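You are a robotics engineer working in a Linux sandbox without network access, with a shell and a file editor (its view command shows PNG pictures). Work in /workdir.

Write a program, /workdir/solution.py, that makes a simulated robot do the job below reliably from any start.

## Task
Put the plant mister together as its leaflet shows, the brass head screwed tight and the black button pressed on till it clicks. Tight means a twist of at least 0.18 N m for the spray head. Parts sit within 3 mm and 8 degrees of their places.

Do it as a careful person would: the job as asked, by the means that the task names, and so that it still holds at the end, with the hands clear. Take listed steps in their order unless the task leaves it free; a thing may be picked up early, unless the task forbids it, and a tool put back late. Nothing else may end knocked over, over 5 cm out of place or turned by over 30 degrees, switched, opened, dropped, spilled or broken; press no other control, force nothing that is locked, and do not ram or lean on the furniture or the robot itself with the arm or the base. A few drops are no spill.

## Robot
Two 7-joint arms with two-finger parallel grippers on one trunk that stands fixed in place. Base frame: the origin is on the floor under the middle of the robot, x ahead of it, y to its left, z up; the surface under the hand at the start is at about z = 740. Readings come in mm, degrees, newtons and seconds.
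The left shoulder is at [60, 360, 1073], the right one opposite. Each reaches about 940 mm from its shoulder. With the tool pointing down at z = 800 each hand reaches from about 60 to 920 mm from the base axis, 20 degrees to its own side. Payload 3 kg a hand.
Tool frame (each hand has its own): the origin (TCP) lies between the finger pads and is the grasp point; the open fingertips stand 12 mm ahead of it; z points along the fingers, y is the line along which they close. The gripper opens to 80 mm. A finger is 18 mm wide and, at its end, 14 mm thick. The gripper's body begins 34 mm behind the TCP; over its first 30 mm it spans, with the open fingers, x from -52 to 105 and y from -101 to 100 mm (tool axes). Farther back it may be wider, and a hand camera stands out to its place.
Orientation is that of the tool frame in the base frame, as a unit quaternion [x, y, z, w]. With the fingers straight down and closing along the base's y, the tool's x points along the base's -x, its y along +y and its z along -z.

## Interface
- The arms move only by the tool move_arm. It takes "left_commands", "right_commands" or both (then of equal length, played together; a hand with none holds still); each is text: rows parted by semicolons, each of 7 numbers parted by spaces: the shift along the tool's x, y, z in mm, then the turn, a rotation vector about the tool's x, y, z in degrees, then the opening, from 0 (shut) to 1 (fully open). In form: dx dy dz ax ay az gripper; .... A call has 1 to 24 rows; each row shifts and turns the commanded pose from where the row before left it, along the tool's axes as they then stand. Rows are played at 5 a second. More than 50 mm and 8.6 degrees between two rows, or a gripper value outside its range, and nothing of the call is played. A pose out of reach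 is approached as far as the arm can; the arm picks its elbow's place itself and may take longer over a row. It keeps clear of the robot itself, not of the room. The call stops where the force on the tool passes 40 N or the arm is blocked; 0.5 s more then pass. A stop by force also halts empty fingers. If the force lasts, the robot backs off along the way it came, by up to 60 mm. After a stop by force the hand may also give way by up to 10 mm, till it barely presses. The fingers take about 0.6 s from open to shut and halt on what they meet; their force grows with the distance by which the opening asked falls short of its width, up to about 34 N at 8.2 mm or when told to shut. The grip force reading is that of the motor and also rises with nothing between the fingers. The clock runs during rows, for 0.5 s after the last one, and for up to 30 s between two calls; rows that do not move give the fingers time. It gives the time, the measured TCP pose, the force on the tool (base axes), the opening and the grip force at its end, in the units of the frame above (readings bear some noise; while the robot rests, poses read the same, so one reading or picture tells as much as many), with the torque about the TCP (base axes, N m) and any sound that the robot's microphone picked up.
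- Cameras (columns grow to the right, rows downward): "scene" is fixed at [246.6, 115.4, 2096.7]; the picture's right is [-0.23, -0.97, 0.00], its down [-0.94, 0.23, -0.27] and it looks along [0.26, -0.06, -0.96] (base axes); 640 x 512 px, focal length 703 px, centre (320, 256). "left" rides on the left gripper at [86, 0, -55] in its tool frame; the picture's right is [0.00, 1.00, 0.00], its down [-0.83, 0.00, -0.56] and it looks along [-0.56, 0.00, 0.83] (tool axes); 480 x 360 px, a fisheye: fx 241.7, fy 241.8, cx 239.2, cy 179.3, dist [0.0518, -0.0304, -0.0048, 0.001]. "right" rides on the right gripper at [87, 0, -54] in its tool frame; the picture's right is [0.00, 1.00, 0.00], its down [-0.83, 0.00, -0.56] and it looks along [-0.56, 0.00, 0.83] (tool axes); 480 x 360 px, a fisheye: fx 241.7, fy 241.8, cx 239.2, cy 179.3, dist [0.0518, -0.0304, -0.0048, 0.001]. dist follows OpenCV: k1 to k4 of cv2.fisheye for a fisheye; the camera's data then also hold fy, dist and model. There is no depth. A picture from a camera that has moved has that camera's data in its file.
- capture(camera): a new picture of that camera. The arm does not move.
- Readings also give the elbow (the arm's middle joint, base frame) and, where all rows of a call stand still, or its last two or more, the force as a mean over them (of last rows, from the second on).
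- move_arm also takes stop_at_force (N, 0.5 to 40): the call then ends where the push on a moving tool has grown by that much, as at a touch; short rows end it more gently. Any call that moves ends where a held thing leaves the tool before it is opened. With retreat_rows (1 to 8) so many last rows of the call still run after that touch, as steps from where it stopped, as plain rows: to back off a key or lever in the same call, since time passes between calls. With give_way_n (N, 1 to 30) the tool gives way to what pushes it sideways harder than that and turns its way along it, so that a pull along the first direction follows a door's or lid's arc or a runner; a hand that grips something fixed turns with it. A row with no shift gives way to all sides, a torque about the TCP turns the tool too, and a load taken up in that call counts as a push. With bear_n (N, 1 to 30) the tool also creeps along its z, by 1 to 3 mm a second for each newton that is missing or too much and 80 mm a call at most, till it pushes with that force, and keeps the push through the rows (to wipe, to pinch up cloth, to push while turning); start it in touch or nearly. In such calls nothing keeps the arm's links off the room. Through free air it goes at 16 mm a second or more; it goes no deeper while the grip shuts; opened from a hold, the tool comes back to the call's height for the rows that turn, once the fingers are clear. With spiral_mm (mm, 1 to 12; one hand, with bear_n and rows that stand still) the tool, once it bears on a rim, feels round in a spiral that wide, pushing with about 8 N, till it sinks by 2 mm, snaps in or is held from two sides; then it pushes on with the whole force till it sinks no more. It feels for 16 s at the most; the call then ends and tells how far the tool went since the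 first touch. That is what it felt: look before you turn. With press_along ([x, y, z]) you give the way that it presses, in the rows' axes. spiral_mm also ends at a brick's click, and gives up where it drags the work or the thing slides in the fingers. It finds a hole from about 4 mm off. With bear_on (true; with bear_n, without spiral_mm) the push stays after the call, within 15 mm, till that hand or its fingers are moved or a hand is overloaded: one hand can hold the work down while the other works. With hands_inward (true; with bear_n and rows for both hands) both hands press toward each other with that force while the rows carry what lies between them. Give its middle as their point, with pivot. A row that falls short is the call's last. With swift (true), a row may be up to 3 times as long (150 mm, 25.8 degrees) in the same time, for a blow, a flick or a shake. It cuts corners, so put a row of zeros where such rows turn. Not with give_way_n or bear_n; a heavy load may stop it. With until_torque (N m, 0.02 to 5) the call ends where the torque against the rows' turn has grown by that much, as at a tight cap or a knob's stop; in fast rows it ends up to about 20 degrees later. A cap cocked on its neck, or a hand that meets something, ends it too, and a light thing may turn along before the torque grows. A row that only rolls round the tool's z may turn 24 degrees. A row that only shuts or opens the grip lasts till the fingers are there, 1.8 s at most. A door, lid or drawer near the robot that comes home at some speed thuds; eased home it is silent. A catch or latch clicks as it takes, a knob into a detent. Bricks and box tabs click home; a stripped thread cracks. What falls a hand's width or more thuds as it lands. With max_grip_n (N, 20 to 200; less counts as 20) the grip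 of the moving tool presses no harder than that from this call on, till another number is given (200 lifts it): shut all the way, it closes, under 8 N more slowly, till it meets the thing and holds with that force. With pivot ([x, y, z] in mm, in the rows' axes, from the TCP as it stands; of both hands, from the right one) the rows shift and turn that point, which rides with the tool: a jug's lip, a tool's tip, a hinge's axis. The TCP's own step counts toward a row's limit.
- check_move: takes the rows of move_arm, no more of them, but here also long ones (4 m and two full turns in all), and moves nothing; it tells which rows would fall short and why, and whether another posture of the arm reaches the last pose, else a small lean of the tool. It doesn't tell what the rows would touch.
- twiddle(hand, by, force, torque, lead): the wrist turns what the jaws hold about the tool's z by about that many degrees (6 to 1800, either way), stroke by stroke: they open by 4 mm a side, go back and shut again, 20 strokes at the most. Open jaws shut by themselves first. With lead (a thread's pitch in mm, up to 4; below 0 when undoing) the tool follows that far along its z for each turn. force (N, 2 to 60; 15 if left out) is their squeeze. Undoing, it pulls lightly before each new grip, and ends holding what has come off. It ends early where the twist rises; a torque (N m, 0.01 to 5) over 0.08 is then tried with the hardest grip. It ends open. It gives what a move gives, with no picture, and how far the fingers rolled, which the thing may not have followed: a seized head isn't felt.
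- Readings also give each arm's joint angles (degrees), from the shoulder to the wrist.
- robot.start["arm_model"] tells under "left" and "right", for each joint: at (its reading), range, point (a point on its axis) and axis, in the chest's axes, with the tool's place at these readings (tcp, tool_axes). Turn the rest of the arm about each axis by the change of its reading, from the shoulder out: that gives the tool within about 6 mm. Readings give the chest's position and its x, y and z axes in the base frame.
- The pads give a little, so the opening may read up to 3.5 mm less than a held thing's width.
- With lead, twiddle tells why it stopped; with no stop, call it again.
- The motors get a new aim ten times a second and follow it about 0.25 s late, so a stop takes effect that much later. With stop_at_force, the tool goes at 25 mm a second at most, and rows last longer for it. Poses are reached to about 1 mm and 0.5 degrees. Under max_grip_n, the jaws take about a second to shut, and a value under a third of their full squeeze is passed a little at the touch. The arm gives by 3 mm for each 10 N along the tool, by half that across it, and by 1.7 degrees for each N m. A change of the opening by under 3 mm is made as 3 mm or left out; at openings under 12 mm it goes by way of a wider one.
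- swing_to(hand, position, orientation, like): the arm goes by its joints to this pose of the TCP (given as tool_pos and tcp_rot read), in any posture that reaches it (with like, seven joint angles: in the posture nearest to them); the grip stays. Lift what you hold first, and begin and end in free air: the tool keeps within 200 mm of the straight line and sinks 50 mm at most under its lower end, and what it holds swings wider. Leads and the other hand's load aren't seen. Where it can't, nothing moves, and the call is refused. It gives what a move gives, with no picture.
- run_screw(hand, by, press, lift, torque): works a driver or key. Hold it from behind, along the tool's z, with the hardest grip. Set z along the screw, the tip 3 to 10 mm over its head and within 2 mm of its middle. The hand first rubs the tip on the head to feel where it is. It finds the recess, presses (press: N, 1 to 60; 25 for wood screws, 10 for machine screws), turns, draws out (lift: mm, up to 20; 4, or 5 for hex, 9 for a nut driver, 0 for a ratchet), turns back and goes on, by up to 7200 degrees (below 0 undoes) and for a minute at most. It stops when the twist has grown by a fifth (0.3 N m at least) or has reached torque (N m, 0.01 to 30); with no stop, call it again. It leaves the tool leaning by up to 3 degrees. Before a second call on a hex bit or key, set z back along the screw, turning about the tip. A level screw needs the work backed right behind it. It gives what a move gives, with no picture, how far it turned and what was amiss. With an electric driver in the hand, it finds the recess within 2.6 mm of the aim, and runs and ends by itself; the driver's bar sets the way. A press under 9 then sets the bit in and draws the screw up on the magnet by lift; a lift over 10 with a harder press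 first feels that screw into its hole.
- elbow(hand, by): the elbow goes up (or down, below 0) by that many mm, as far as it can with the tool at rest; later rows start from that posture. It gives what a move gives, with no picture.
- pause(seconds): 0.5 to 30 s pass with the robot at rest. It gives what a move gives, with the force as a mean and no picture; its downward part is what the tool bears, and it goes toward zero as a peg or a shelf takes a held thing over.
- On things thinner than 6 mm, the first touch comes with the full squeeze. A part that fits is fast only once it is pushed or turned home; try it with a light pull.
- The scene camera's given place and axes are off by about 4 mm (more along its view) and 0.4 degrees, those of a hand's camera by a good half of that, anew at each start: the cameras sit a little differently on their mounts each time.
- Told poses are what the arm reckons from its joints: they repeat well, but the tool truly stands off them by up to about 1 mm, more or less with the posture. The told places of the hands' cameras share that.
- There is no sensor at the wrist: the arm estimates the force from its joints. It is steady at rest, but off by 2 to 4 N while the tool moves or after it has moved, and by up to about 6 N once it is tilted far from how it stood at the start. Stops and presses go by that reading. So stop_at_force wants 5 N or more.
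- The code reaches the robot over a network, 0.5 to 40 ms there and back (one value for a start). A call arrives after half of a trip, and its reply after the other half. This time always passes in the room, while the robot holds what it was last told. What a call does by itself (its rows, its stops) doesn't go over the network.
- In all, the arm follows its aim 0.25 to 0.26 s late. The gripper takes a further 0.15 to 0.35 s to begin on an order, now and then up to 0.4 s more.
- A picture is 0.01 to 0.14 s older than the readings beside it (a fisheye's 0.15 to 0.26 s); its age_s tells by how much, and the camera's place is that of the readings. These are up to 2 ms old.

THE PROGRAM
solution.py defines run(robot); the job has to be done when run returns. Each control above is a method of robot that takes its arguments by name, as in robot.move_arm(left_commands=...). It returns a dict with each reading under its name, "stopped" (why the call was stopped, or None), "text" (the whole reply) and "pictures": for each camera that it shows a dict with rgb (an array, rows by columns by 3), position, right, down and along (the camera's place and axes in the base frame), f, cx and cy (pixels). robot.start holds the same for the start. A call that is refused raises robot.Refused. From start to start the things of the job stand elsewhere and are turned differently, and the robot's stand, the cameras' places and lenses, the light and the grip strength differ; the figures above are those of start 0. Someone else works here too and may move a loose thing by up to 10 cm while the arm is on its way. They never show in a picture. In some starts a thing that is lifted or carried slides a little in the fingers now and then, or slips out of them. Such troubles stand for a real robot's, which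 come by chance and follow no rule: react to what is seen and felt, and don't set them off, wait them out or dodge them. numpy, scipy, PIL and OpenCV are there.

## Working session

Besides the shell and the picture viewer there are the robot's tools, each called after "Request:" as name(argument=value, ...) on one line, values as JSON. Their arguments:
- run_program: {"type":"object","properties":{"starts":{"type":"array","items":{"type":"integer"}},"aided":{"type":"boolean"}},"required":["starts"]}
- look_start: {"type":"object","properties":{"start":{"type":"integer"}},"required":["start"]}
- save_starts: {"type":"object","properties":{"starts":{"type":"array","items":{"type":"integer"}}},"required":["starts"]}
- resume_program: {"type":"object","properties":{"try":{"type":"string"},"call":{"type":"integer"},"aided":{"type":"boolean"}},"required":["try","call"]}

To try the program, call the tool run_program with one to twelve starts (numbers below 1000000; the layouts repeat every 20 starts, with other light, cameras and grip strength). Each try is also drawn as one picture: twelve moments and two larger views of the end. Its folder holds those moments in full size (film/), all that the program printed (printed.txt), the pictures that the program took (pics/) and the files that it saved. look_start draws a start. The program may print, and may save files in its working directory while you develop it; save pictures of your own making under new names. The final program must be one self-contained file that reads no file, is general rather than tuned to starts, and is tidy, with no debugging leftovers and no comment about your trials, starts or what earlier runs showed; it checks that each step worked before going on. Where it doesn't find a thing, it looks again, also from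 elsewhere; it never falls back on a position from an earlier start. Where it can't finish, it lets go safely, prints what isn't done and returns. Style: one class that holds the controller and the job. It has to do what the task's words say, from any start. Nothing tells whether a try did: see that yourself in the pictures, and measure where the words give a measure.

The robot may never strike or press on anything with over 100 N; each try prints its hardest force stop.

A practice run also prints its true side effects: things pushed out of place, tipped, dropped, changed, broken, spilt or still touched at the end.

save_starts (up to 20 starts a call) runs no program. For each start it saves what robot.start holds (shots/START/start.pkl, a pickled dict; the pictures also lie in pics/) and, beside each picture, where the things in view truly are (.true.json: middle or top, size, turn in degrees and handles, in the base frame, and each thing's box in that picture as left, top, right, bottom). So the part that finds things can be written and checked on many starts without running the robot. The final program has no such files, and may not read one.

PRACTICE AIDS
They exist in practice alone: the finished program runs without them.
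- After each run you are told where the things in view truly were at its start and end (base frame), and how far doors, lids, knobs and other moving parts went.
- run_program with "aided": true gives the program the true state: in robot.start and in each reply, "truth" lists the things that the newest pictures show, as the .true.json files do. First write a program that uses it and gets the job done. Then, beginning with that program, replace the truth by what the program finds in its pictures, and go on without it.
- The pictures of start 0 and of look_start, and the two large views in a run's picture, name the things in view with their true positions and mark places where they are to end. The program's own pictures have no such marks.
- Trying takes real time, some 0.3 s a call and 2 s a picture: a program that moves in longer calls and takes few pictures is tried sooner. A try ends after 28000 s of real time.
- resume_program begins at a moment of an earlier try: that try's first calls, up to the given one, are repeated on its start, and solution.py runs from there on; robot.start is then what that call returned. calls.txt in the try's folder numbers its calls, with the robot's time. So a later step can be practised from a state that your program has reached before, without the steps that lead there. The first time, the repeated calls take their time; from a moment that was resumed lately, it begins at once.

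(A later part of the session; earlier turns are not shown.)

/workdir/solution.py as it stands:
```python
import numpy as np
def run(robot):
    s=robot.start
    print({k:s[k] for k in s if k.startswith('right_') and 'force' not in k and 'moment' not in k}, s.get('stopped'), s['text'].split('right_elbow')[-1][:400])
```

```bash
cd /workdir; ls; ls dev; cp dev/main_049.py solution.py; wc -l dev/main.py; sed -n 1,330p dev/main.py
```

```text
dev
mkdev.sh
mkdrop.sh
mkfar.sh
mkloop.sh
mkres.sh
pics
runs
shots
solution.py
start0
base.py
calib0.py
calib1.py
calib2.py
cam.py
col.py
data.py
drop.py
ed.py
far.py
gal.py
kin.py
lg.py
loop.py
main.py
main_026.py
main_028.py
main_037.py
main_049.py
mont.py
pics.py
prep.py
see.py
summ.py
t1.py
t10.py
t11.py
t12.py
t13.py
t14.py
t15.py
t16.py
t17.py
t18.py
t19.py
t2.py
t20.py
t21.py
t22.py
t23.py
t24.py
t25.py
t26.py
t27.py
t28.py
t29.py
t3.py
t30.py
t31.py
t32.py
t33.py
t34.py
t35.py
t36.py
t37.py
t38.py
t39.py
t4.py
t40.py
t41.py
t42.py
t5.py
t6.py
t7.py
t8.py
t9.py
tail.py
v1.py
1245 dev/main.py
"""Puts the plant mister together: barrel, spring and plunger go into the bottle, then the head and the button on it.

The parts are solids of revolution. They are found by fitting their outlines to the hand cameras' pictures.
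Lengths are in mm and angles in degrees. A hand's orientation is a yaw about the vertical and a lean about the line
along which it closes; with both at zero it points down, its camera toward the robot.
"""
from collections import Counter
from itertools import product
from types import SimpleNamespace

import cv2
import numpy as np
from scipy import ndimage
from scipy.spatial import cKDTree
from scipy.spatial.transform import Rotation

TABLE = 740.0
UP = np.array([0.0, 0.0, 1.0])
STILL = [0] * 6
GREEN, BRASS, GREY, BLACK, HOLE = range(5)
NOTHING = 255


def solid(tint, profile, grip, width, rest=0, release=0, seat=0, bores=(0, 0), piston=0, slope=0, sway=0):
    """A part. Its profile is (height, radius) from the base up; `bores` are the radii of the holes in its base and in
    its top, `piston` is the height of a black foot.

    The fingers hold it at the height `grip`, `width` apart. `rest`, `release` and `seat` are the heights of its base
    over the table as it is laid out, as it is let go and when it is home. Its axis has a `slope` where it lies, and
    may lean by `sway` in its slot of the rack.
    """
    profile = np.array(profile, float)
    return SimpleNamespace(tint=tint, profile=profile, length=profile[-1, 0], radius=profile[:, 1].max(), grip=grip,
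                           width=width, rest=rest, release=release, seat=seat, bores=bores, piston=piston,
                           slope=slope, sway=sway)


PARTS = {
    'bottle': solid(GREEN, [(0, 27), (3, 29), (68, 29), (84, 25), (97, 14), (115, 14)], grip=108, width=28),
    'barrel': solid(GREY, [(0, 3), (51, 3), (56, 9.6), (106, 9.6), (106, 14), (108.5, 14), (108.5, 9.5), (123, 9.5)],
                    grip=123, width=18.5, rest=6, release=10, seat=10, bores=(0, 7), slope=0.1),
    'spring': solid(GREY, [(0, 6), (30, 6)], grip=32, width=11, rest=32, release=113, seat=78, sway=30),
    'plunger': solid(BRASS, [(0, 6), (11, 6), (11, 4.7), (60.3, 4.7), (62, 3.9)],
                     grip=60, width=9, rest=22, release=110.5, seat=110, piston=11, slope=-0.025, sway=10),
    'head': solid(BRASS, [(0, 18.6), (13.5, 18.6), (13.5, 17.2), (29, 14), (32, 12.6)],
                  grip=20, width=36.5, release=120, seat=112, bores=(14.5, 5.2), slope=-0.3),
    'button': solid(BLACK, [(0, 12), (12.5, 12.4), (14, 8), (15, 0)], grip=13.5, width=24, release=162, seat=164),
}
STEPS = {'barrel': 'the barrel put in', 'spring': 'the spring put in', 'plunger': 'the plunger put in',
         'head': 'the head put on', 'screwing': 'the head screwed tight', 'button': 'the button clicked on'}
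TRIES = 12  # for each step
RACKED = ('barrel', 'spring', 'plunger')
RACK_PITCH, RACK_SIZE, RACK_TOP, RACK_RIM = 50, (150, 60), 42, 46
LEAFLET_SLOPE = 1.7
NOZZLE_HEIGHT, NOZZLE_REACH = 23, 40.5
NECK_TOP, HEAD_DOWN, THREAD_TURN = 115, 105, 1300
CROWN_GRIP = 139.5
TIGHT, FIRM = 0.28, 0.5  # N m: the twist that is accepted, and the one that is aimed at

SHOULDER = {'left': np.array([60.0, 360.0, TABLE]), 'right': np.array([60.0, -360.0, TABLE])}
PARK = {'left': np.array([380.0, 480.0, 1050.0]), 'right': np.array([380.0, -480.0, 1050.0])}
OTHER, INWARD = {'left': 'right', 'right': 'left'}, {'left': -1, 'right': 1}
REACH, TRAVEL, WRIST = 745, 1010, 207
SIDEWAYS = 105  # the yaw, inward from the shoulder's heading, at which a hand can lean farthest
LEAST_LEAN, FAR_LEAN, HIGH_LEAN, MOST_LEAN = -30, -20, 12, 52  # of a hand whose fingertips are on the table
HOLD_LEAN, HOLD_HEIGHT = -62, 73
HOLD_POSTURE = [10, 10, 20, 135, 140, 30, -165]
PARK_POSTURE = [-10, -35, 0, 155, 0, 60, -10]
# Boxes as ranges of the tool's x, y and z; a finger's y counts outward from its pad.
FINGER = [((-9, 9), (0, 14), (-12, 12)), ((-12, 12), (0, 28), (-35, -12))]
BODY = [((-22, 22), (-101, 101), (-110, -35)), ((-52, -30), (-15, 15), (-80, -45)), ((75, 110), (-15, 15), (-85, -47)),
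        ((22, 75), (-15, 15), (-100, -70)), ((-45, 45), (-45, 45), (-200, -110))]


def lattice(*ranges):
    return np.stack(np.meshgrid(*ranges, indexing='ij'), -1)


CELL = 4
GRID = lattice(np.arange(300.0, 1000, CELL), np.arange(-520.0, 480, CELL), [TABLE])[:, :, 0]


def unit(angle):
    angle = np.radians(angle)
    return np.stack([np.cos(angle), np.sin(angle), 0 * angle], -1)


def bearing(vector):
    return np.degrees(np.arctan2(vector[1], vector[0]))


def tilt(axis):
    return np.degrees(np.arctan2(np.hypot(axis[0], axis[1]), axis[2]))


def apart(a, b):
    """Level distance."""
    return np.linalg.norm((a - b)[..., :2], axis=-1)


def raised(point, height):
    """The point of the same vertical at this height over the table."""
    return np.array([point[0], point[1], TABLE + height])


def wrap(angle, period=360):
    return (angle + period / 2) % period - period / 2


def ramp(value, low, high):
    return np.clip((value - low) / (high - low), 0, 1)


def circle(axis):
    """Points at a distance of 1 round an axis."""
    return unit(np.arange(0, 360, 12))[:, :2] @ np.linalg.svd([axis])[2][1:]


def tool_axes(yaw, lean=0.0):
    return Rotation.from_euler('ZY', [yaw, 180 + lean], degrees=True).as_matrix()


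def hand_points(tcp, yaw, lean, width):
    """Points that fill the hand at this pose."""
    def fill(boxes):
        return np.vstack([lattice(*[np.linspace(a, b, (b - a) // 14 + 2) for a, b in box]).reshape(-1, 3)
                          for box in boxes])
    finger = fill(FINGER) + [0, width / 2, 0]
    return tcp + np.vstack([finger, finger * [1, -1, 1], fill(BODY)]) @ tool_axes(yaw, lean).T


def wrist_points(hand, tcp, yaw, lean):
    """Points on the wrist's housing, a drum that lies across the forearm beside the tool's axis."""
    along, forearm = tool_axes(yaw, lean)[:, 2], unit(bearing(tcp - SHOULDER[hand])) - 0.6 * UP
    across = np.cross(along, forearm) / np.linalg.norm(np.cross(along, forearm))
    centre = tcp - WRIST * along + 88 * np.cross(along, across)
    return np.vstack([centre + d * across + 50 * circle(across) for d in range(-100, 101, 10)])


def unwind(hand, tcp, yaw, lean):
    """The yaw in the wrist's range that gives this pose; None where there is none, or the wrist is out of reach."""
    easiest = bearing(tcp - SHOULDER[hand]) + 40 * INWARD[hand]
    wrist = apart(tcp - WRIST * tool_axes(yaw, lean)[:, 2], SHOULDER[hand])
    reached = wrist < min(REACH + 30, apart(tcp, SHOULDER[hand]) + 115)
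    return easiest + wrap(yaw - easiest) if reached and abs(wrap(yaw - easiest)) < 146 else None


def caution(room):
    """Options that make a move slow and end it at a touch, where there is little room for the hand."""
    return {'stop_at_force': 10} if room < 12 else {}


def clicked(reply):
    return any(sound in str(reply.get('heard')) for sound in ('snap', 'click'))


def headroom(clearance, points, height):
    """The least height, from this one up, by which these points have to be raised to be clear of everything."""
    while height < TRAVEL + 20 and clearance(points + height * UP) < 15:
        height += 15
    return height


def climb(score, start, spread, rounds):
    """Maximises a batch score by a random search that narrows round by round."""
    rng = np.random.default_rng(0)
    best, spread = np.array(start, float), np.array(spread, float)
    for count in [800] + [150] * rounds:
        trials = best + rng.uniform(-1, 1, (count, len(best))) * spread
        trials[0] = best
        best, spread = trials[score(trials).argmax()], spread / 2
    return best


def fisheye(picture, eye):
    u, _, v = np.linalg.svd([picture['right'], picture['down'], picture['along']])
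    return SimpleNamespace(rgb=picture['rgb'], eye=np.array(eye), axes=u @ v,
                           lens=[*picture['dist'][::-1], 1], focal=np.array([picture['f'], picture['fy']]),
                           centre=np.array([picture['cx'], picture['cy']]))


def project(view, points):
    local = (points - view.eye) @ view.axes.T
    radius = np.hypot(local[..., 0], local[..., 1]) + 1e-9
    angle = np.arctan2(radius, local[..., 2])
    return local[..., :2] * (angle * np.polyval(view.lens, angle ** 2) / radius)[..., None] * view.focal + view.centre


def sample(image, pixels):
    rows = pixels.reshape(-1, pixels.shape[-2], 2).astype(np.float32)
    return cv2.remap(image, rows, None, cv2.INTER_LINEAR).reshape(pixels.shape[:-1] + image.shape[2:])


def calibrate(picture, tcp, axes, width):
    """A camera's place on its hand, by the seams between pads and fingers, and its colour of the table."""
    view = fisheye(picture, picture['position'])
    grey = cv2.GaussianBlur(view.rgb.mean(2).astype(np.float32), (0, 0), 0.7)
    corner = np.array([10.0, width / 2 + 8.8, -5.8])
    seam = corner + [step for d in range(2, 16, 2) for step in ((0, 0, d), (-d, 0, 0))]
    seam = np.vstack([seam, seam * [1, -1, 1]])
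    outward = np.sign(seam) * [0, 1, 0]

    def step(offsets, gap):
        finger, pad = (sample(grey, project(view, tcp + (seam + d * outward - offsets[:, None]) @ axes.T))
                       for d in (gap, -gap))
        return (finger - pad).mean(1)
    rough = climb(lambda offsets: step(offsets, 2.0), [0, 0, 0], [9, 9, 9], 4)
    offset = climb(lambda offsets: step(offsets, 0.5), rough, [2, 2, 2], 6)
    wood = sample(view.rgb, project(view, GRID[45:105:2, 80:170:2].reshape(-1, 3)))
    unclipped = wood[:, 0] <= max(250, np.percentile(wood[:, 0], 20))
    return SimpleNamespace(mount=axes.T @ (view.eye - tcp) + offset, wood=np.median(wood[unclipped], 0))


def make_view(picture, camera, tcp, axes, width, held):
    """A picture with its layers: how much each pixel has of each tint, of bare wood, and whether the hand hides it."""
    view = fisheye(picture, tcp + axes @ camera.mount)
    view.before = None
    smooth = cv2.GaussianBlur(view.rgb.astype(np.float32), (0, 0), 0.7)
    view.colour = np.log((smooth + 8) / (camera.wood + 8)).astype(np.float32)
    red, light, blue = view.colour.transpose(2, 0, 1)
    red = np.where(view.rgb[..., 0] > 250, np.maximum(red, light), red)
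    green, blue = light - red, blue - (red + light) / 2
    boxes = [lattice((-11, 11), side * (width / 2 + np.array(ys)), zs) for side in (1, -1)
             for ys, zs in (((0, 17), (-12, 13)), ((5, 30), (-24, 0)), ((12, 42), (-36, -16)))]
    boxes += [lattice((-20, 26), (y, y + 20), (-36, -35)) for y in range(-100, 100, 20)]
    hand = [(tcp + box.reshape(-1, 3) @ axes.T, GREY) for box in boxes]
    rows, columns = np.indices(light.shape)
    lit = np.hypot(columns - view.centre[0], rows - view.centre[1]) < 1.03 * view.focal[0]
    view.open = ndimage.binary_erosion(lit & (paint(view, hand + held)[0] == NOTHING), iterations=3).astype(np.float32)
    view.wood = ramp(abs(green), 0.13, 0.09) * ramp(abs(blue + 0.03), 0.18, 0.13)
    shade = float(np.clip(np.median(np.append(light[view.open * view.wood > 0.5], 0)), -0.5, 0))
    plain = ramp(green, 0.36, 0.24)
    view.tints = {GREEN: ramp(green, 0.1, 0.35), BRASS: ramp(blue, -0.1, -0.55), GREY: plain * ramp(blue, 0.05, 0.2),
                  BLACK: plain * ramp(blue, -0.4, -0.2) * ramp(light - shade, -0.3, -0.92),
                  HOLE: ramp(light, -0.1, -1.5)}
    return view


def slices(name, base, axis=UP, bores=True):
    """A part as thin convex pieces, each with its tint."""
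    part, ring, pieces = PARTS[name], circle(axis), []
    for low, high in zip(part.profile, part.profile[1:]):
        levels = np.linspace(low, high, int(high[0] - low[0]) // 4 + 2)
        rings = [base + height * axis + radius * ring for height, radius in levels]
        pieces += [(np.vstack(pair), BLACK if high[0] <= part.piston else part.tint) for pair in zip(rings, rings[1:])]
    return pieces + [(base + height * axis + radius * ring, HOLE)
                     for height, radius in zip((-0.1, part.length + 0.1), part.bores) if radius and bores]


def corners(pieces):
    return np.vstack([points for points, _ in pieces])


def paint(view, pieces, scale=1):
    """Draws the pieces' tints from far to near; also gives each piece's hull."""
    canvas = np.full(np.array(view.rgb.shape[:2]) * scale, NOTHING, np.uint8)
    hulls = []
    for points, tint in sorted(pieces, key=lambda piece: -np.linalg.norm(piece[0].mean(0) - view.eye)):
        pixels = project(view, points)
        order = cv2.convexHull(pixels.astype(np.float32), returnPoints=False)[:, 0]
        cv2.fillConvexPoly(canvas, np.round(pixels[order] * scale * 16).astype(np.int32), tint, shift=4)
        hulls.append((points[order], pixels[order], tint))
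    return canvas, hulls


def outline(view, pieces, floor):
    """The visible edges above a height over the table, weighted so that all their directions count alike."""
    canvas, hulls = paint(view, pieces, 4)
    points = np.vstack([(hull + np.roll(hull, -1, 0)) / 2 for hull, _, _ in hulls])
    sides = np.vstack([np.roll(pixels, -1, 0) - pixels for _, pixels, _ in hulls])
    tints = np.concatenate([[tint] * len(pixels) for _, pixels, tint in hulls])
    lengths = np.linalg.norm(sides, axis=1) + 1e-9
    normals = sides[:, ::-1] * [1, -1] / lengths[:, None]
    inner, outer = (sample(canvas, 4 * (project(view, points) + d * normals)) for d in (-0.6, 0.6))
    keep = (inner == tints) & (outer != tints) & (outer != HOLE) & (points[:, 2] > TABLE + floor - 1)
    sectors = (tints * 8 + np.round(np.arctan2(*normals.T) * 4 / np.pi).astype(int) % 8)[keep]
    weights = lengths[keep] / (np.bincount(sectors, lengths[keep])[sectors] + 4)
    return SimpleNamespace(view=view, points=points[keep], normals=normals[keep], tints=tints[keep], weights=weights)


def moved(points, motions, pivot):
    """The points after each motion, a shift and a rotation vector about the pivot."""
    turns = Rotation.from_rotvec(-motions[:, 3:], degrees=True).as_matrix()
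    return (points - pivot) @ turns + pivot + motions[:, None, :3]


def contrast(edges, motions, pivot, gaps, sharp=False):
    """For each motion of the outlines, how well the pictures show each edge's tint on its inner side alone."""
    found = seen = 0
    for edge in edges:
        pixels = project(edge.view, moved(edge.points, motions, pivot))
        steps = np.zeros(pixels.shape[:2])
        for gap in gaps:
            inner, outer = pixels - gap * edge.normals, pixels + gap * edge.normals
            for tint in set(edge.tints):
                layer, own = edge.view.tints[tint], edge.tints == tint
                steps[:, own] += sample(layer, inner[:, own]) - sample(layer, outer[:, own])
            if sharp:
                change = sample(edge.view.colour, inner) - sample(edge.view.colour, outer)
                steps += np.minimum(np.linalg.norm(change, axis=-1), 1)
        weights = edge.weights * sample(edge.view.open, pixels)
        found, seen = found + (steps * weights).sum(1) / len(gaps), seen + weights.sum(1)
    return found / np.maximum(seen, sum(edge.weights.sum() for edge in edges) / 2)


def fit(views, pieces, base, shift, floor=0, axis=UP, turn=(0, 0, 0)):
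    """Moves pieces onto the pictures, within a shift and a turn. Gives their base, their axis and a score up to 1."""
    spread, marks = np.array([*shift, *turn]), np.array([base, base + axis])
    for gaps, rounds, sharp in (((2, 5), 2, False), ((0.8, 1.6), 4, True)):
        edges = [edge for edge in (outline(view, pieces, floor) for view in views) if len(edge.points)]
        if not edges:
            return SimpleNamespace(base=base, axis=axis, score=0.0)
        pivot = edges[0].points.mean(0)
        motion = climb(lambda motions: contrast(edges, motions, pivot, gaps, sharp), np.zeros(6), spread, rounds)[None]
        pieces = [(moved(points, motion, pivot)[0], tint) for points, tint in pieces]
        marks, spread = moved(marks, motion, pivot)[0], np.minimum(spread, [3, 3, 3, 8, 8, 8])
    return SimpleNamespace(base=marks[0], axis=marks[1] - marks[0], score=contrast(edges, motion, pivot, (2, 3))[0])


def fit_part(views, name, base, shift, floor=0, axis=UP, turn=(0, 0, 0)):
    return fit(views, slices(name, base, axis), base, shift, floor, axis, turn)


def vote(views, points, layer):
    """The mean of layer(view, pixels) at these points, over the views that show them."""
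    found = seen = 0
    for view in views:
        pixels = project(view, points)
        visible = sample(view.open, pixels)
        found, seen = found + visible * layer(view, pixels), seen + visible
```

```bash
cd /workdir; sed -n 330,700p dev/main.py
```

```text
        found, seen = found + visible * layer(view, pixels), seen + visible
    return found / np.maximum(seen, min(2, len(views)))


def masked(view, pieces):
    """The view, blind where these pieces show."""
    clear = ndimage.binary_erosion(paint(view, pieces)[0] == NOTHING, iterations=2)
    return SimpleNamespace(**{**vars(view), 'open': view.open * clear})


def changes(views):
    """The views with only those tints that the first picture from the same place did not have."""
    return [SimpleNamespace(**{**vars(view), 'tints': {
        tint: np.maximum(layer - cv2.dilate(view.before[tint], np.ones((3, 3))), 0) if view.before else layer
        for tint, layer in view.tints.items()}}) for view in views]


def search(views, name, region, support=0, axes=(UP,), floor=0):
    """The likeliest places of a part that rests at some height, with one of these axes or the opposite one."""
    if not region.any():
        return []
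    part, box = PARTS[name], ndimage.find_objects(region.astype(int))[0]
    lowest = corners(slices(name, -part.length / 2 * axes[0], axes[0]))[:, 2].min()
    middles = GRID[box] + (support - lowest) * UP

    def stands_out(view, pixels):
        across = np.cross(points - view.eye, axis)
        across *= (np.interp(level, *part.profile.T) + 7) / (np.linalg.norm(across, axis=-1, keepdims=True) + 1e-6)
        beside = [sample(view.tints[part.tint], project(view, points + side * across)) for side in (1, -1)]
        return sample(view.tints[part.tint], pixels) - np.maximum(*beside)
    evidence = np.zeros((len(axes), *middles.shape[:2]))
    for layer, axis in zip(evidence, axes):
        for level in np.linspace(max(floor - support, 0), part.length, 9)[1::2]:
            points = middles + (level - part.length / 2) * axis
            layer += ndimage.gaussian_filter(vote(views, points, stands_out), 0.6) * region[box] / 4
    best = evidence.max(0)
    peaks = [tuple(peak) for peak in np.argwhere((best == ndimage.maximum_filter(best, 9)) & (best > 0.1))]
    places, propped = [], 0.4 < abs(axes[0][2]) < 0.9
    turn = (16 * propped, 16 * propped, 20 * (len(axes) > 2))
    squat = len(axes) > 2 and part.length < 2 * part.radius
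    for peak in sorted(peaks, key=lambda peak: -best[peak])[:3 if squat else 5]:
        likeliest = evidence[:, peak[0], peak[1]].argmax()
        for index in range(0, len(axes), 2) if squat else {likeliest, likeliest - len(axes) // 2}:
            base = middles[peak] - part.length / 2 * axes[index]
            places.append(fit_part(views, name, base, (10, 10, 8 * propped), floor, axes[index], turn))
    return places


def fan(slope):
    """Axes of this slope in all directions."""
    return (unit(np.arange(0, 360, 22.5)) + slope * UP) / np.hypot(1, slope)


def coil_light(view, mouth):
    """Seen from straight above, an empty barrel's bore is evenly dark. Gives the light at the radius where a spring's
    coils would show, from 0 (as dark as the middle) to 1 (as light as the wall)."""
    grey = view.rgb.mean(2).astype(np.float32)
    points = mouth + lattice(np.arange(-9, 9.1, 0.25), np.arange(-9, 9.1, 0.25), [0])[:, :, 0]
    smooth = ndimage.gaussian_filter(sample(grey, project(view, points)), 12, mode='nearest')
    rings = points.reshape(-1, 3)[smooth.argmin()] + np.array([0.5, 1, 1.5, 2, 3.5, 5.5])[:, None, None] * circle(UP)
    *middle, coils, wall = sample(grey, project(view, rings)).mean(1)
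    return (coils - np.mean(middle)) / max(wall - np.mean(middle), 1)


def button_axis(views, middle, axis):
    """This axis or the opposite one: of the button's two ends, the one with a dark socket is its base."""
    facing = np.array([(view.eye - middle) @ axis / np.linalg.norm(view.eye - middle) for view in views])
    sign = np.sign(facing[abs(facing).argmax()])
    views = [view for view, cosine in zip(views, facing * sign) if cosine > 0.8 * abs(facing).max()]
    end = middle + sign * PARTS['button'].length / 2 * axis
    socket, rim = (np.median(vote(views, end + radius * circle(axis), lambda view, at: sample(view.colour, at)[..., 1]))
                   for radius in (2, 8.5))
    return sign * axis * (-1 if socket < rim - 0.3 else 1)


def find_nozzle(views, base, axis, brass, expected):
    """The direction in which brass sticks out of the head; `brass` are the pieces that may hide it."""
    angles = np.arange(0, 360, 2.0)
    points = base + NOZZLE_HEIGHT * axis + np.arange(24, NOZZLE_REACH - 1, 1.5)[:, None, None] * unit(angles)
    score = -abs(wrap(angles - expected)) / 90
    for view in views:
        score = score + sample(masked(view, brass).open * (2 * view.tints[BRASS] - 0.8), project(view, points)).sum(0)
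    return angles[ndimage.gaussian_filter1d(score, 2, mode='wrap').argmax()]


def chart_leaflet(views):
    """How high the leaflet stands over each place of the table; it leans back from its front edge."""
    paper = vote(views, GRID, lambda view, pixels: sample(view.tints[GREY] * (1 - view.tints[BLACK]), pixels))
    paper = ndimage.binary_opening((paper > 0.6) & (GRID[..., 0] > 600), np.ones((3, 12)))
    return np.minimum(np.cumsum(np.maximum.accumulate(paper), 0) * CELL * LEAFLET_SLOPE, 270)


def chart_clutter(views, region):
    """Where in this region the copper frames of someone else's work stand."""
    copper = vote(views, GRID + 30 * UP, lambda view, at: sample(cv2.dilate(view.tints[BRASS], np.ones((9, 9))), at))
    return ndimage.binary_erosion(ndimage.binary_dilation((copper > 0.6) & region, np.ones((45, 7))), np.ones((39, 1)))


class Mister:
    """The controller and the job. A step that goes wrong raises RuntimeError and is tried again after a fresh look."""

    def __init__(self, robot):
        self.robot = robot
        self.readings = dict(robot.start)
        self.opening = dict.fromkeys(SHOULDER, 1.0)
        self.yaw = dict.fromkeys(SHOULDER, 0.0)
        self.cameras = {hand: calibrate(robot.start['pictures'][hand], self.tcp(hand), self.axes(hand),
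                                        self.width(hand)) for hand in SHOULDER}
        self.at = {}  # the base of the bottle, and of each part that is not on it yet
        self.up = dict.fromkeys(PARTS, UP)  # their axes
        self.handled = set()  # parts that have been in a hand, so that they may have toppled
        self.mistaken = []  # places where a fallen part seemed to be, but was not
        self.tried = []  # the grips that have missed since the last one that held
        self.first_tints = {}  # what the first picture from each place of the survey showed
        self.stack = {'bottle': 0.0}  # the parts put together so far, with their heights
        self.nozzle = 0.0  # its direction
        self.turned = 0.0  # how far the head has been run down
        self.tight = False
        self.wood = self.leaflet = self.clutter = None  # charts of the table
        self.rack = None
        self.held = self.hold = None

    # Moving

    def call(self, control, **arguments):
        try:
            reply = control(**arguments)
        except self.robot.Refused as refusal:
            raise RuntimeError(f'a move was refused: {refusal}') from refusal
        self.readings.update(reply)
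        return reply

    def tcp(self, hand):
        return np.array(self.readings[hand + '_tool_pos'], float)

    def axes(self, hand):
        return Rotation.from_quat(self.readings[hand + '_tcp_rot']).as_matrix()

    def width(self, hand):
        return self.readings[hand + '_width']

    def angles(self, hand):
        """The yaw, unwound to follow the wrist, and the lean."""
        axes = self.axes(hand)
        yaw = self.yaw[hand] + wrap(bearing(axes[:, 1]) - 90 - self.yaw[hand])
        return np.array([yaw, 90 + np.degrees(np.arctan2(axes[2, 2], axes[2, 0]))])

    def play(self, hand, rows, **options):
        text = '; '.join(' '.join(f'{value:.3f}' for value in [*row, self.opening[hand]]) for row in rows)
        reply = self.call(self.robot.move_arm, **{hand + '_commands': text}, **options)
        self.yaw[hand] = self.angles(hand)[0]
        return reply

    def glide(self, hand, to, yaw=None, lean=None, step=40, **options):
        """Goes straight toward a pose and gives the last reply, also where it was stopped."""
        start, axes, first = self.tcp(hand), self.axes(hand), self.angles(hand)
        last = np.array([first[0] if yaw is None else yaw, first[1] if lean is None else lean])
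        count = int(max(np.linalg.norm(to - start) / step, np.linalg.norm(last - first) / 8)) + 1
        rows = []
        for angles in np.linspace(first, last, count + 1)[1:]:
            turn = Rotation.from_matrix(axes.T @ tool_axes(*angles))
            rows.append([*(axes.T @ (to - start) / count), *turn.as_rotvec(degrees=True)])
            axes = tool_axes(*angles)
        for index in range(0, count, 20):
            reply = self.play(hand, rows[index:index + 20], **options)
            if reply['stopped']:
                break
        return reply

    def move(self, hand, to, yaw=None, lean=None, within=2.0, **options):
        """Goes straight to a pose, and makes up for what it fell short."""
        for _ in range(2):
            stopped = self.glide(hand, to, yaw, lean, **options)['stopped']
            if stopped:
                raise RuntimeError(f'the {hand} hand was stopped: {stopped}')
            miss = np.linalg.norm(self.tcp(hand) - to)
            if miss < within:
                return
        if miss > 4:
            raise RuntimeError(f'the {hand} hand fell {miss:.0f} mm short')

    def roll(self, hand, by):
        """Turns the hand clockwise about its own axis, in calls that keep the yaw unambiguous."""
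        calls = int(abs(by) / 170) + 1
        rows = int(abs(by) / calls / 15) + 1
        for _ in range(calls):
            stopped = self.play(hand, [[0, 0, 0, 0, 0, by / calls / rows]] * rows)['stopped']
            if stopped:
                raise RuntimeError(f'the {hand} hand was stopped: {stopped}')

    def jaws(self, hand, width):
        self.opening[hand] = min(width / 80, 1.0)
        return self.play(hand, [STILL])[hand + '_width']

    def travel(self, hand, to, yaw, lean=0.0):
        """Goes up, across over everything on the table, and down."""
        if self.tcp(hand)[2] < TRAVEL - 5:
            self.move(hand, raised(self.tcp(hand), TRAVEL - TABLE), within=80)
        if self.angles(hand)[1] > 30:
            self.move(hand, raised(self.tcp(hand), TRAVEL - TABLE), lean=0, within=20)
        self.move(hand, raised(to, max(to[2], TRAVEL) - TABLE), yaw, lean)
        if to[2] < TRAVEL:
            self.move(hand, to, yaw, lean)

    def park(self, hand):
        """Takes a hand aside, and sets the arm's posture right, which drifts from trip to trip."""
        if np.linalg.norm(self.tcp(hand) - PARK[hand]) > 10:
            self.travel(hand, PARK[hand], 0.0)
            if abs(self.readings[hand + '_joint angles'] - np.array(PARK_POSTURE)).max() > 30 and not self.holds(hand):
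                self.swing(hand, PARK[hand], 0.0, 0.0, PARK_POSTURE)

    def make_room(self, hand):
        self.park(OTHER[hand])

    def swing(self, hand, to, yaw, lean, posture):
        orientation = Rotation.from_matrix(tool_axes(yaw, lean)).as_quat()
        self.call(self.robot.swing_to, hand=hand, position=to.tolist(), orientation=orientation.tolist(), like=posture)
        self.yaw[hand] = yaw

    # Looking

    def look(self, hand):
        self.call(self.robot.pause, seconds=0.5)
        picture = self.call(self.robot.capture, camera=hand)['pictures'][hand]
        held = self.load() if self.holds(hand) else []
        return make_view(picture, self.cameras[hand], self.tcp(hand), self.axes(hand), self.width(hand), held)

    def load(self):
        """The pieces of the held part."""
        axes = self.axes(self.held.hand)
        return slices(self.held.name, self.tcp(self.held.hand) + axes @ self.held.offset, axes @ self.held.axis)

    def pieces(self, name):
        """A part as it rests; the bottle with all that shows on it."""
        base, axis = self.at[name], self.up[name]
        if name != 'bottle':
            return slices(name, base, axis)
        cover = self.stack['head'] + PARTS['head'].length if 'head' in self.stack else NECK_TOP
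        return [(points, tint) for part, height in self.stack.items()
                for points, tint in slices(part, base + height * axis, axis, bores='head' not in self.stack)
                if part not in RACKED or points[-1, 2] > base[2] + cover]

    def slot(self, name):
        along = (RACKED.index(name) - 1) * RACK_PITCH
        return raised(self.rack.centre + along * unit(self.rack.yaw), PARTS[name].rest)

    def on_rack(self, points):
        along, across = ((points - self.rack.centre) @ unit(self.rack.yaw + turn) for turn in (0, 90))
        return (abs(along) < RACK_SIZE[0] / 2 + 2) & (abs(across) < RACK_SIZE[1] / 2 + 2)

    def floor(self, name):
        """The height below which the rack hides a part."""
        return RACK_RIM if 3 < self.at[name][2] - TABLE < RACK_TOP - 2 and tilt(self.up[name]) < 45 else 0

    def track(self, views, name, shift=15):
        """Corrects the place of a part, and the nozzle's direction with it. False where it is not there any more."""
        place = fit(views, self.pieces(name), self.at[name], (shift, shift, 0), self.floor(name))
        if place.score < 0.3:
            return False
        self.at[name] = place.base
        if name == ('bottle' if 'head' in self.stack else 'head') and abs(self.up[name][2]) > 0.9:
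            brass = [piece for piece in self.pieces(name) if piece[1] == BRASS]
            base = place.base + self.stack.get('head', 0) * UP
            self.nozzle = find_nozzle(views, base, self.up[name], brass, self.nozzle)
        return True

    def survey(self):
        """Finds all parts from above, from other places if need be."""
        views = []
        for near, far, side in ((560, 610, 170), (480, 660, 260), (640, 520, 90)):
            for hand, sign in (('left', 1), ('right', -1)):
                self.make_room(hand)
                if not self.holds(hand):
                    self.opening[hand] = 1.0
                for x, y, yaw in ((far, side, -10), (near, 20, 10)):
                    self.travel(hand, np.array([x, sign * y, 1040.0]), sign * yaw, 10)
                    view = self.look(hand)
                    view.before = self.first_tints.get((hand, x))
                    self.first_tints.setdefault((hand, x), view.tints)
                    views.append(view)
            missing = self.identify(views)
            if missing == 'spring' and 'barrel' in self.stack and self.check_spring(hand):
                missing = self.identify(views)
            if not missing:
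                return
        raise RuntimeError(f'the {missing} is nowhere to be seen')

    def identify(self, views):
        """Notes the table and the parts that the views show. Gives the name of a thing that they don't, if any."""
        self.wood = vote(views, GRID, lambda view, pixels: sample(view.wood, pixels))
        if self.clutter is None:
            self.leaflet = chart_leaflet(views)
        region = (ndimage.uniform_filter(self.wood, 31) > 0.3) & (self.leaflet < 12)
        if 'barrel' not in self.stack:
            self.find_rack(views, region)
        if self.rack is None or not self.find(views, 'bottle', region):
            return 'bottle' if self.rack else 'rack'
        self.check_stack(views)
        for name in PARTS:
            if name not in self.stack and not (self.held and self.held.name == name or self.find(views, name, region)):
                return name
        self.track(views, 'bottle' if 'head' in self.stack else 'head', 3)
        if self.clutter is None:
            ours = np.any([self.leaflet > 0, *(apart(GRID, base) < 100 for base in self.at.values())], 0)
            self.clutter = chart_clutter(views, ~ours)
        return None

    def check_stack(self, views):
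        """Strikes off the newest part if it does not sit on the bottle, or adds one that has slipped into its place."""
        newest, following = list(self.stack)[-1], next((name for name in PARTS if name not in self.stack), None)
        if not self.sits(views, newest):
            del self.stack[newest]
        elif following in self.handled - {'spring', 'button'} and not self.held and self.sits(views, following):
            self.add_to_stack(following)

    def add_to_stack(self, name):
        self.stack[name] = PARTS[name].seat
        self.at.pop(name, None)
        if name == 'head':
            self.turned = 0.0

    def find(self, views, name, region):
        """Notes the likeliest pose of a part, if the views show it."""
        part = PARTS[name]
        if name in self.handled:
            known = [piece for other in self.at if other != name for piece in self.pieces(other)]
            views = [masked(view, known) for view in views]
        places = self.as_laid_out(views, name, region)
        if name in self.handled:
            places += self.as_fallen(views, name, region)
        if not places:
            return False
        best = max(places, key=lambda place: place.score + 0.04 * (tilt(place.axis) < 0.1)
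                   - apart(place.base, self.at.get(name, place.base)) / 1500)
        base, axis = best.base, best.axis if tilt(best.axis) > 4 else UP
        if name == 'button' and name in self.handled:
            middle = base + part.length / 2 * axis
            axis = button_axis(views, middle, axis)
            base = middle - part.length / 2 * axis
        if name in RACKED and name not in self.handled:
            self.rack.centre += base - self.slot(name)
        self.at[name], self.up[name] = base, axis
        return True

    def as_laid_out(self, views, name, region):
        """The places where a part seems to stand as it was laid out: in the rack, or on the table."""
        enough = {'barrel': 0.2, 'button': 0.68}.get(name, 0.4)
        if name not in RACKED:
            places = search(views, name, region)
        else:
            places = [fit_part(views, name, self.slot(name), (8, 8, 0), RACK_RIM)]
            if places[0].score < enough and name not in self.handled:
                places = search(views, name, region, PARTS[name].rest, floor=RACK_RIM)
        return [place for place in places if place.score >= enough]

    def as_fallen(self, views, name, region):
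        """The places where a part seems to lean in its slot, to stand or lie on the table or the rack, or to be
        propped up."""
        part, places = PARTS[name], []
        region = region & np.any([apart(GRID, shoulder) < REACH + 100 for shoulder in SHOULDER.values()], 0)
        region &= ~np.any([self.clutter, *(apart(GRID, spot) < 20 for spot in self.mistaken)], 0)
        if part.sway:
            places += [fit_part(views, name, self.slot(name), (6, 6, 0), RACK_RIM, UP, (part.sway, part.sway, 0))]
        places += search(changes(views) if name in RACKED else views, name, region, 0, (UP, -UP))
        places += search(changes(views), name, region, 0, fan(part.slope))
        for axes in ((UP, -UP), fan(part.slope)):
            places += search(views, name, region & self.on_rack(GRID), RACK_TOP, axes)
        if part.length > 50 and all(place.score < 0.55 for place in places):
            for slope in (0.55, -0.55):
                places += search(changes(views), name, region, 0, fan(slope))
        return [place for place in places if place.score >= (0.28 if views[0].before else 0.35)]
```

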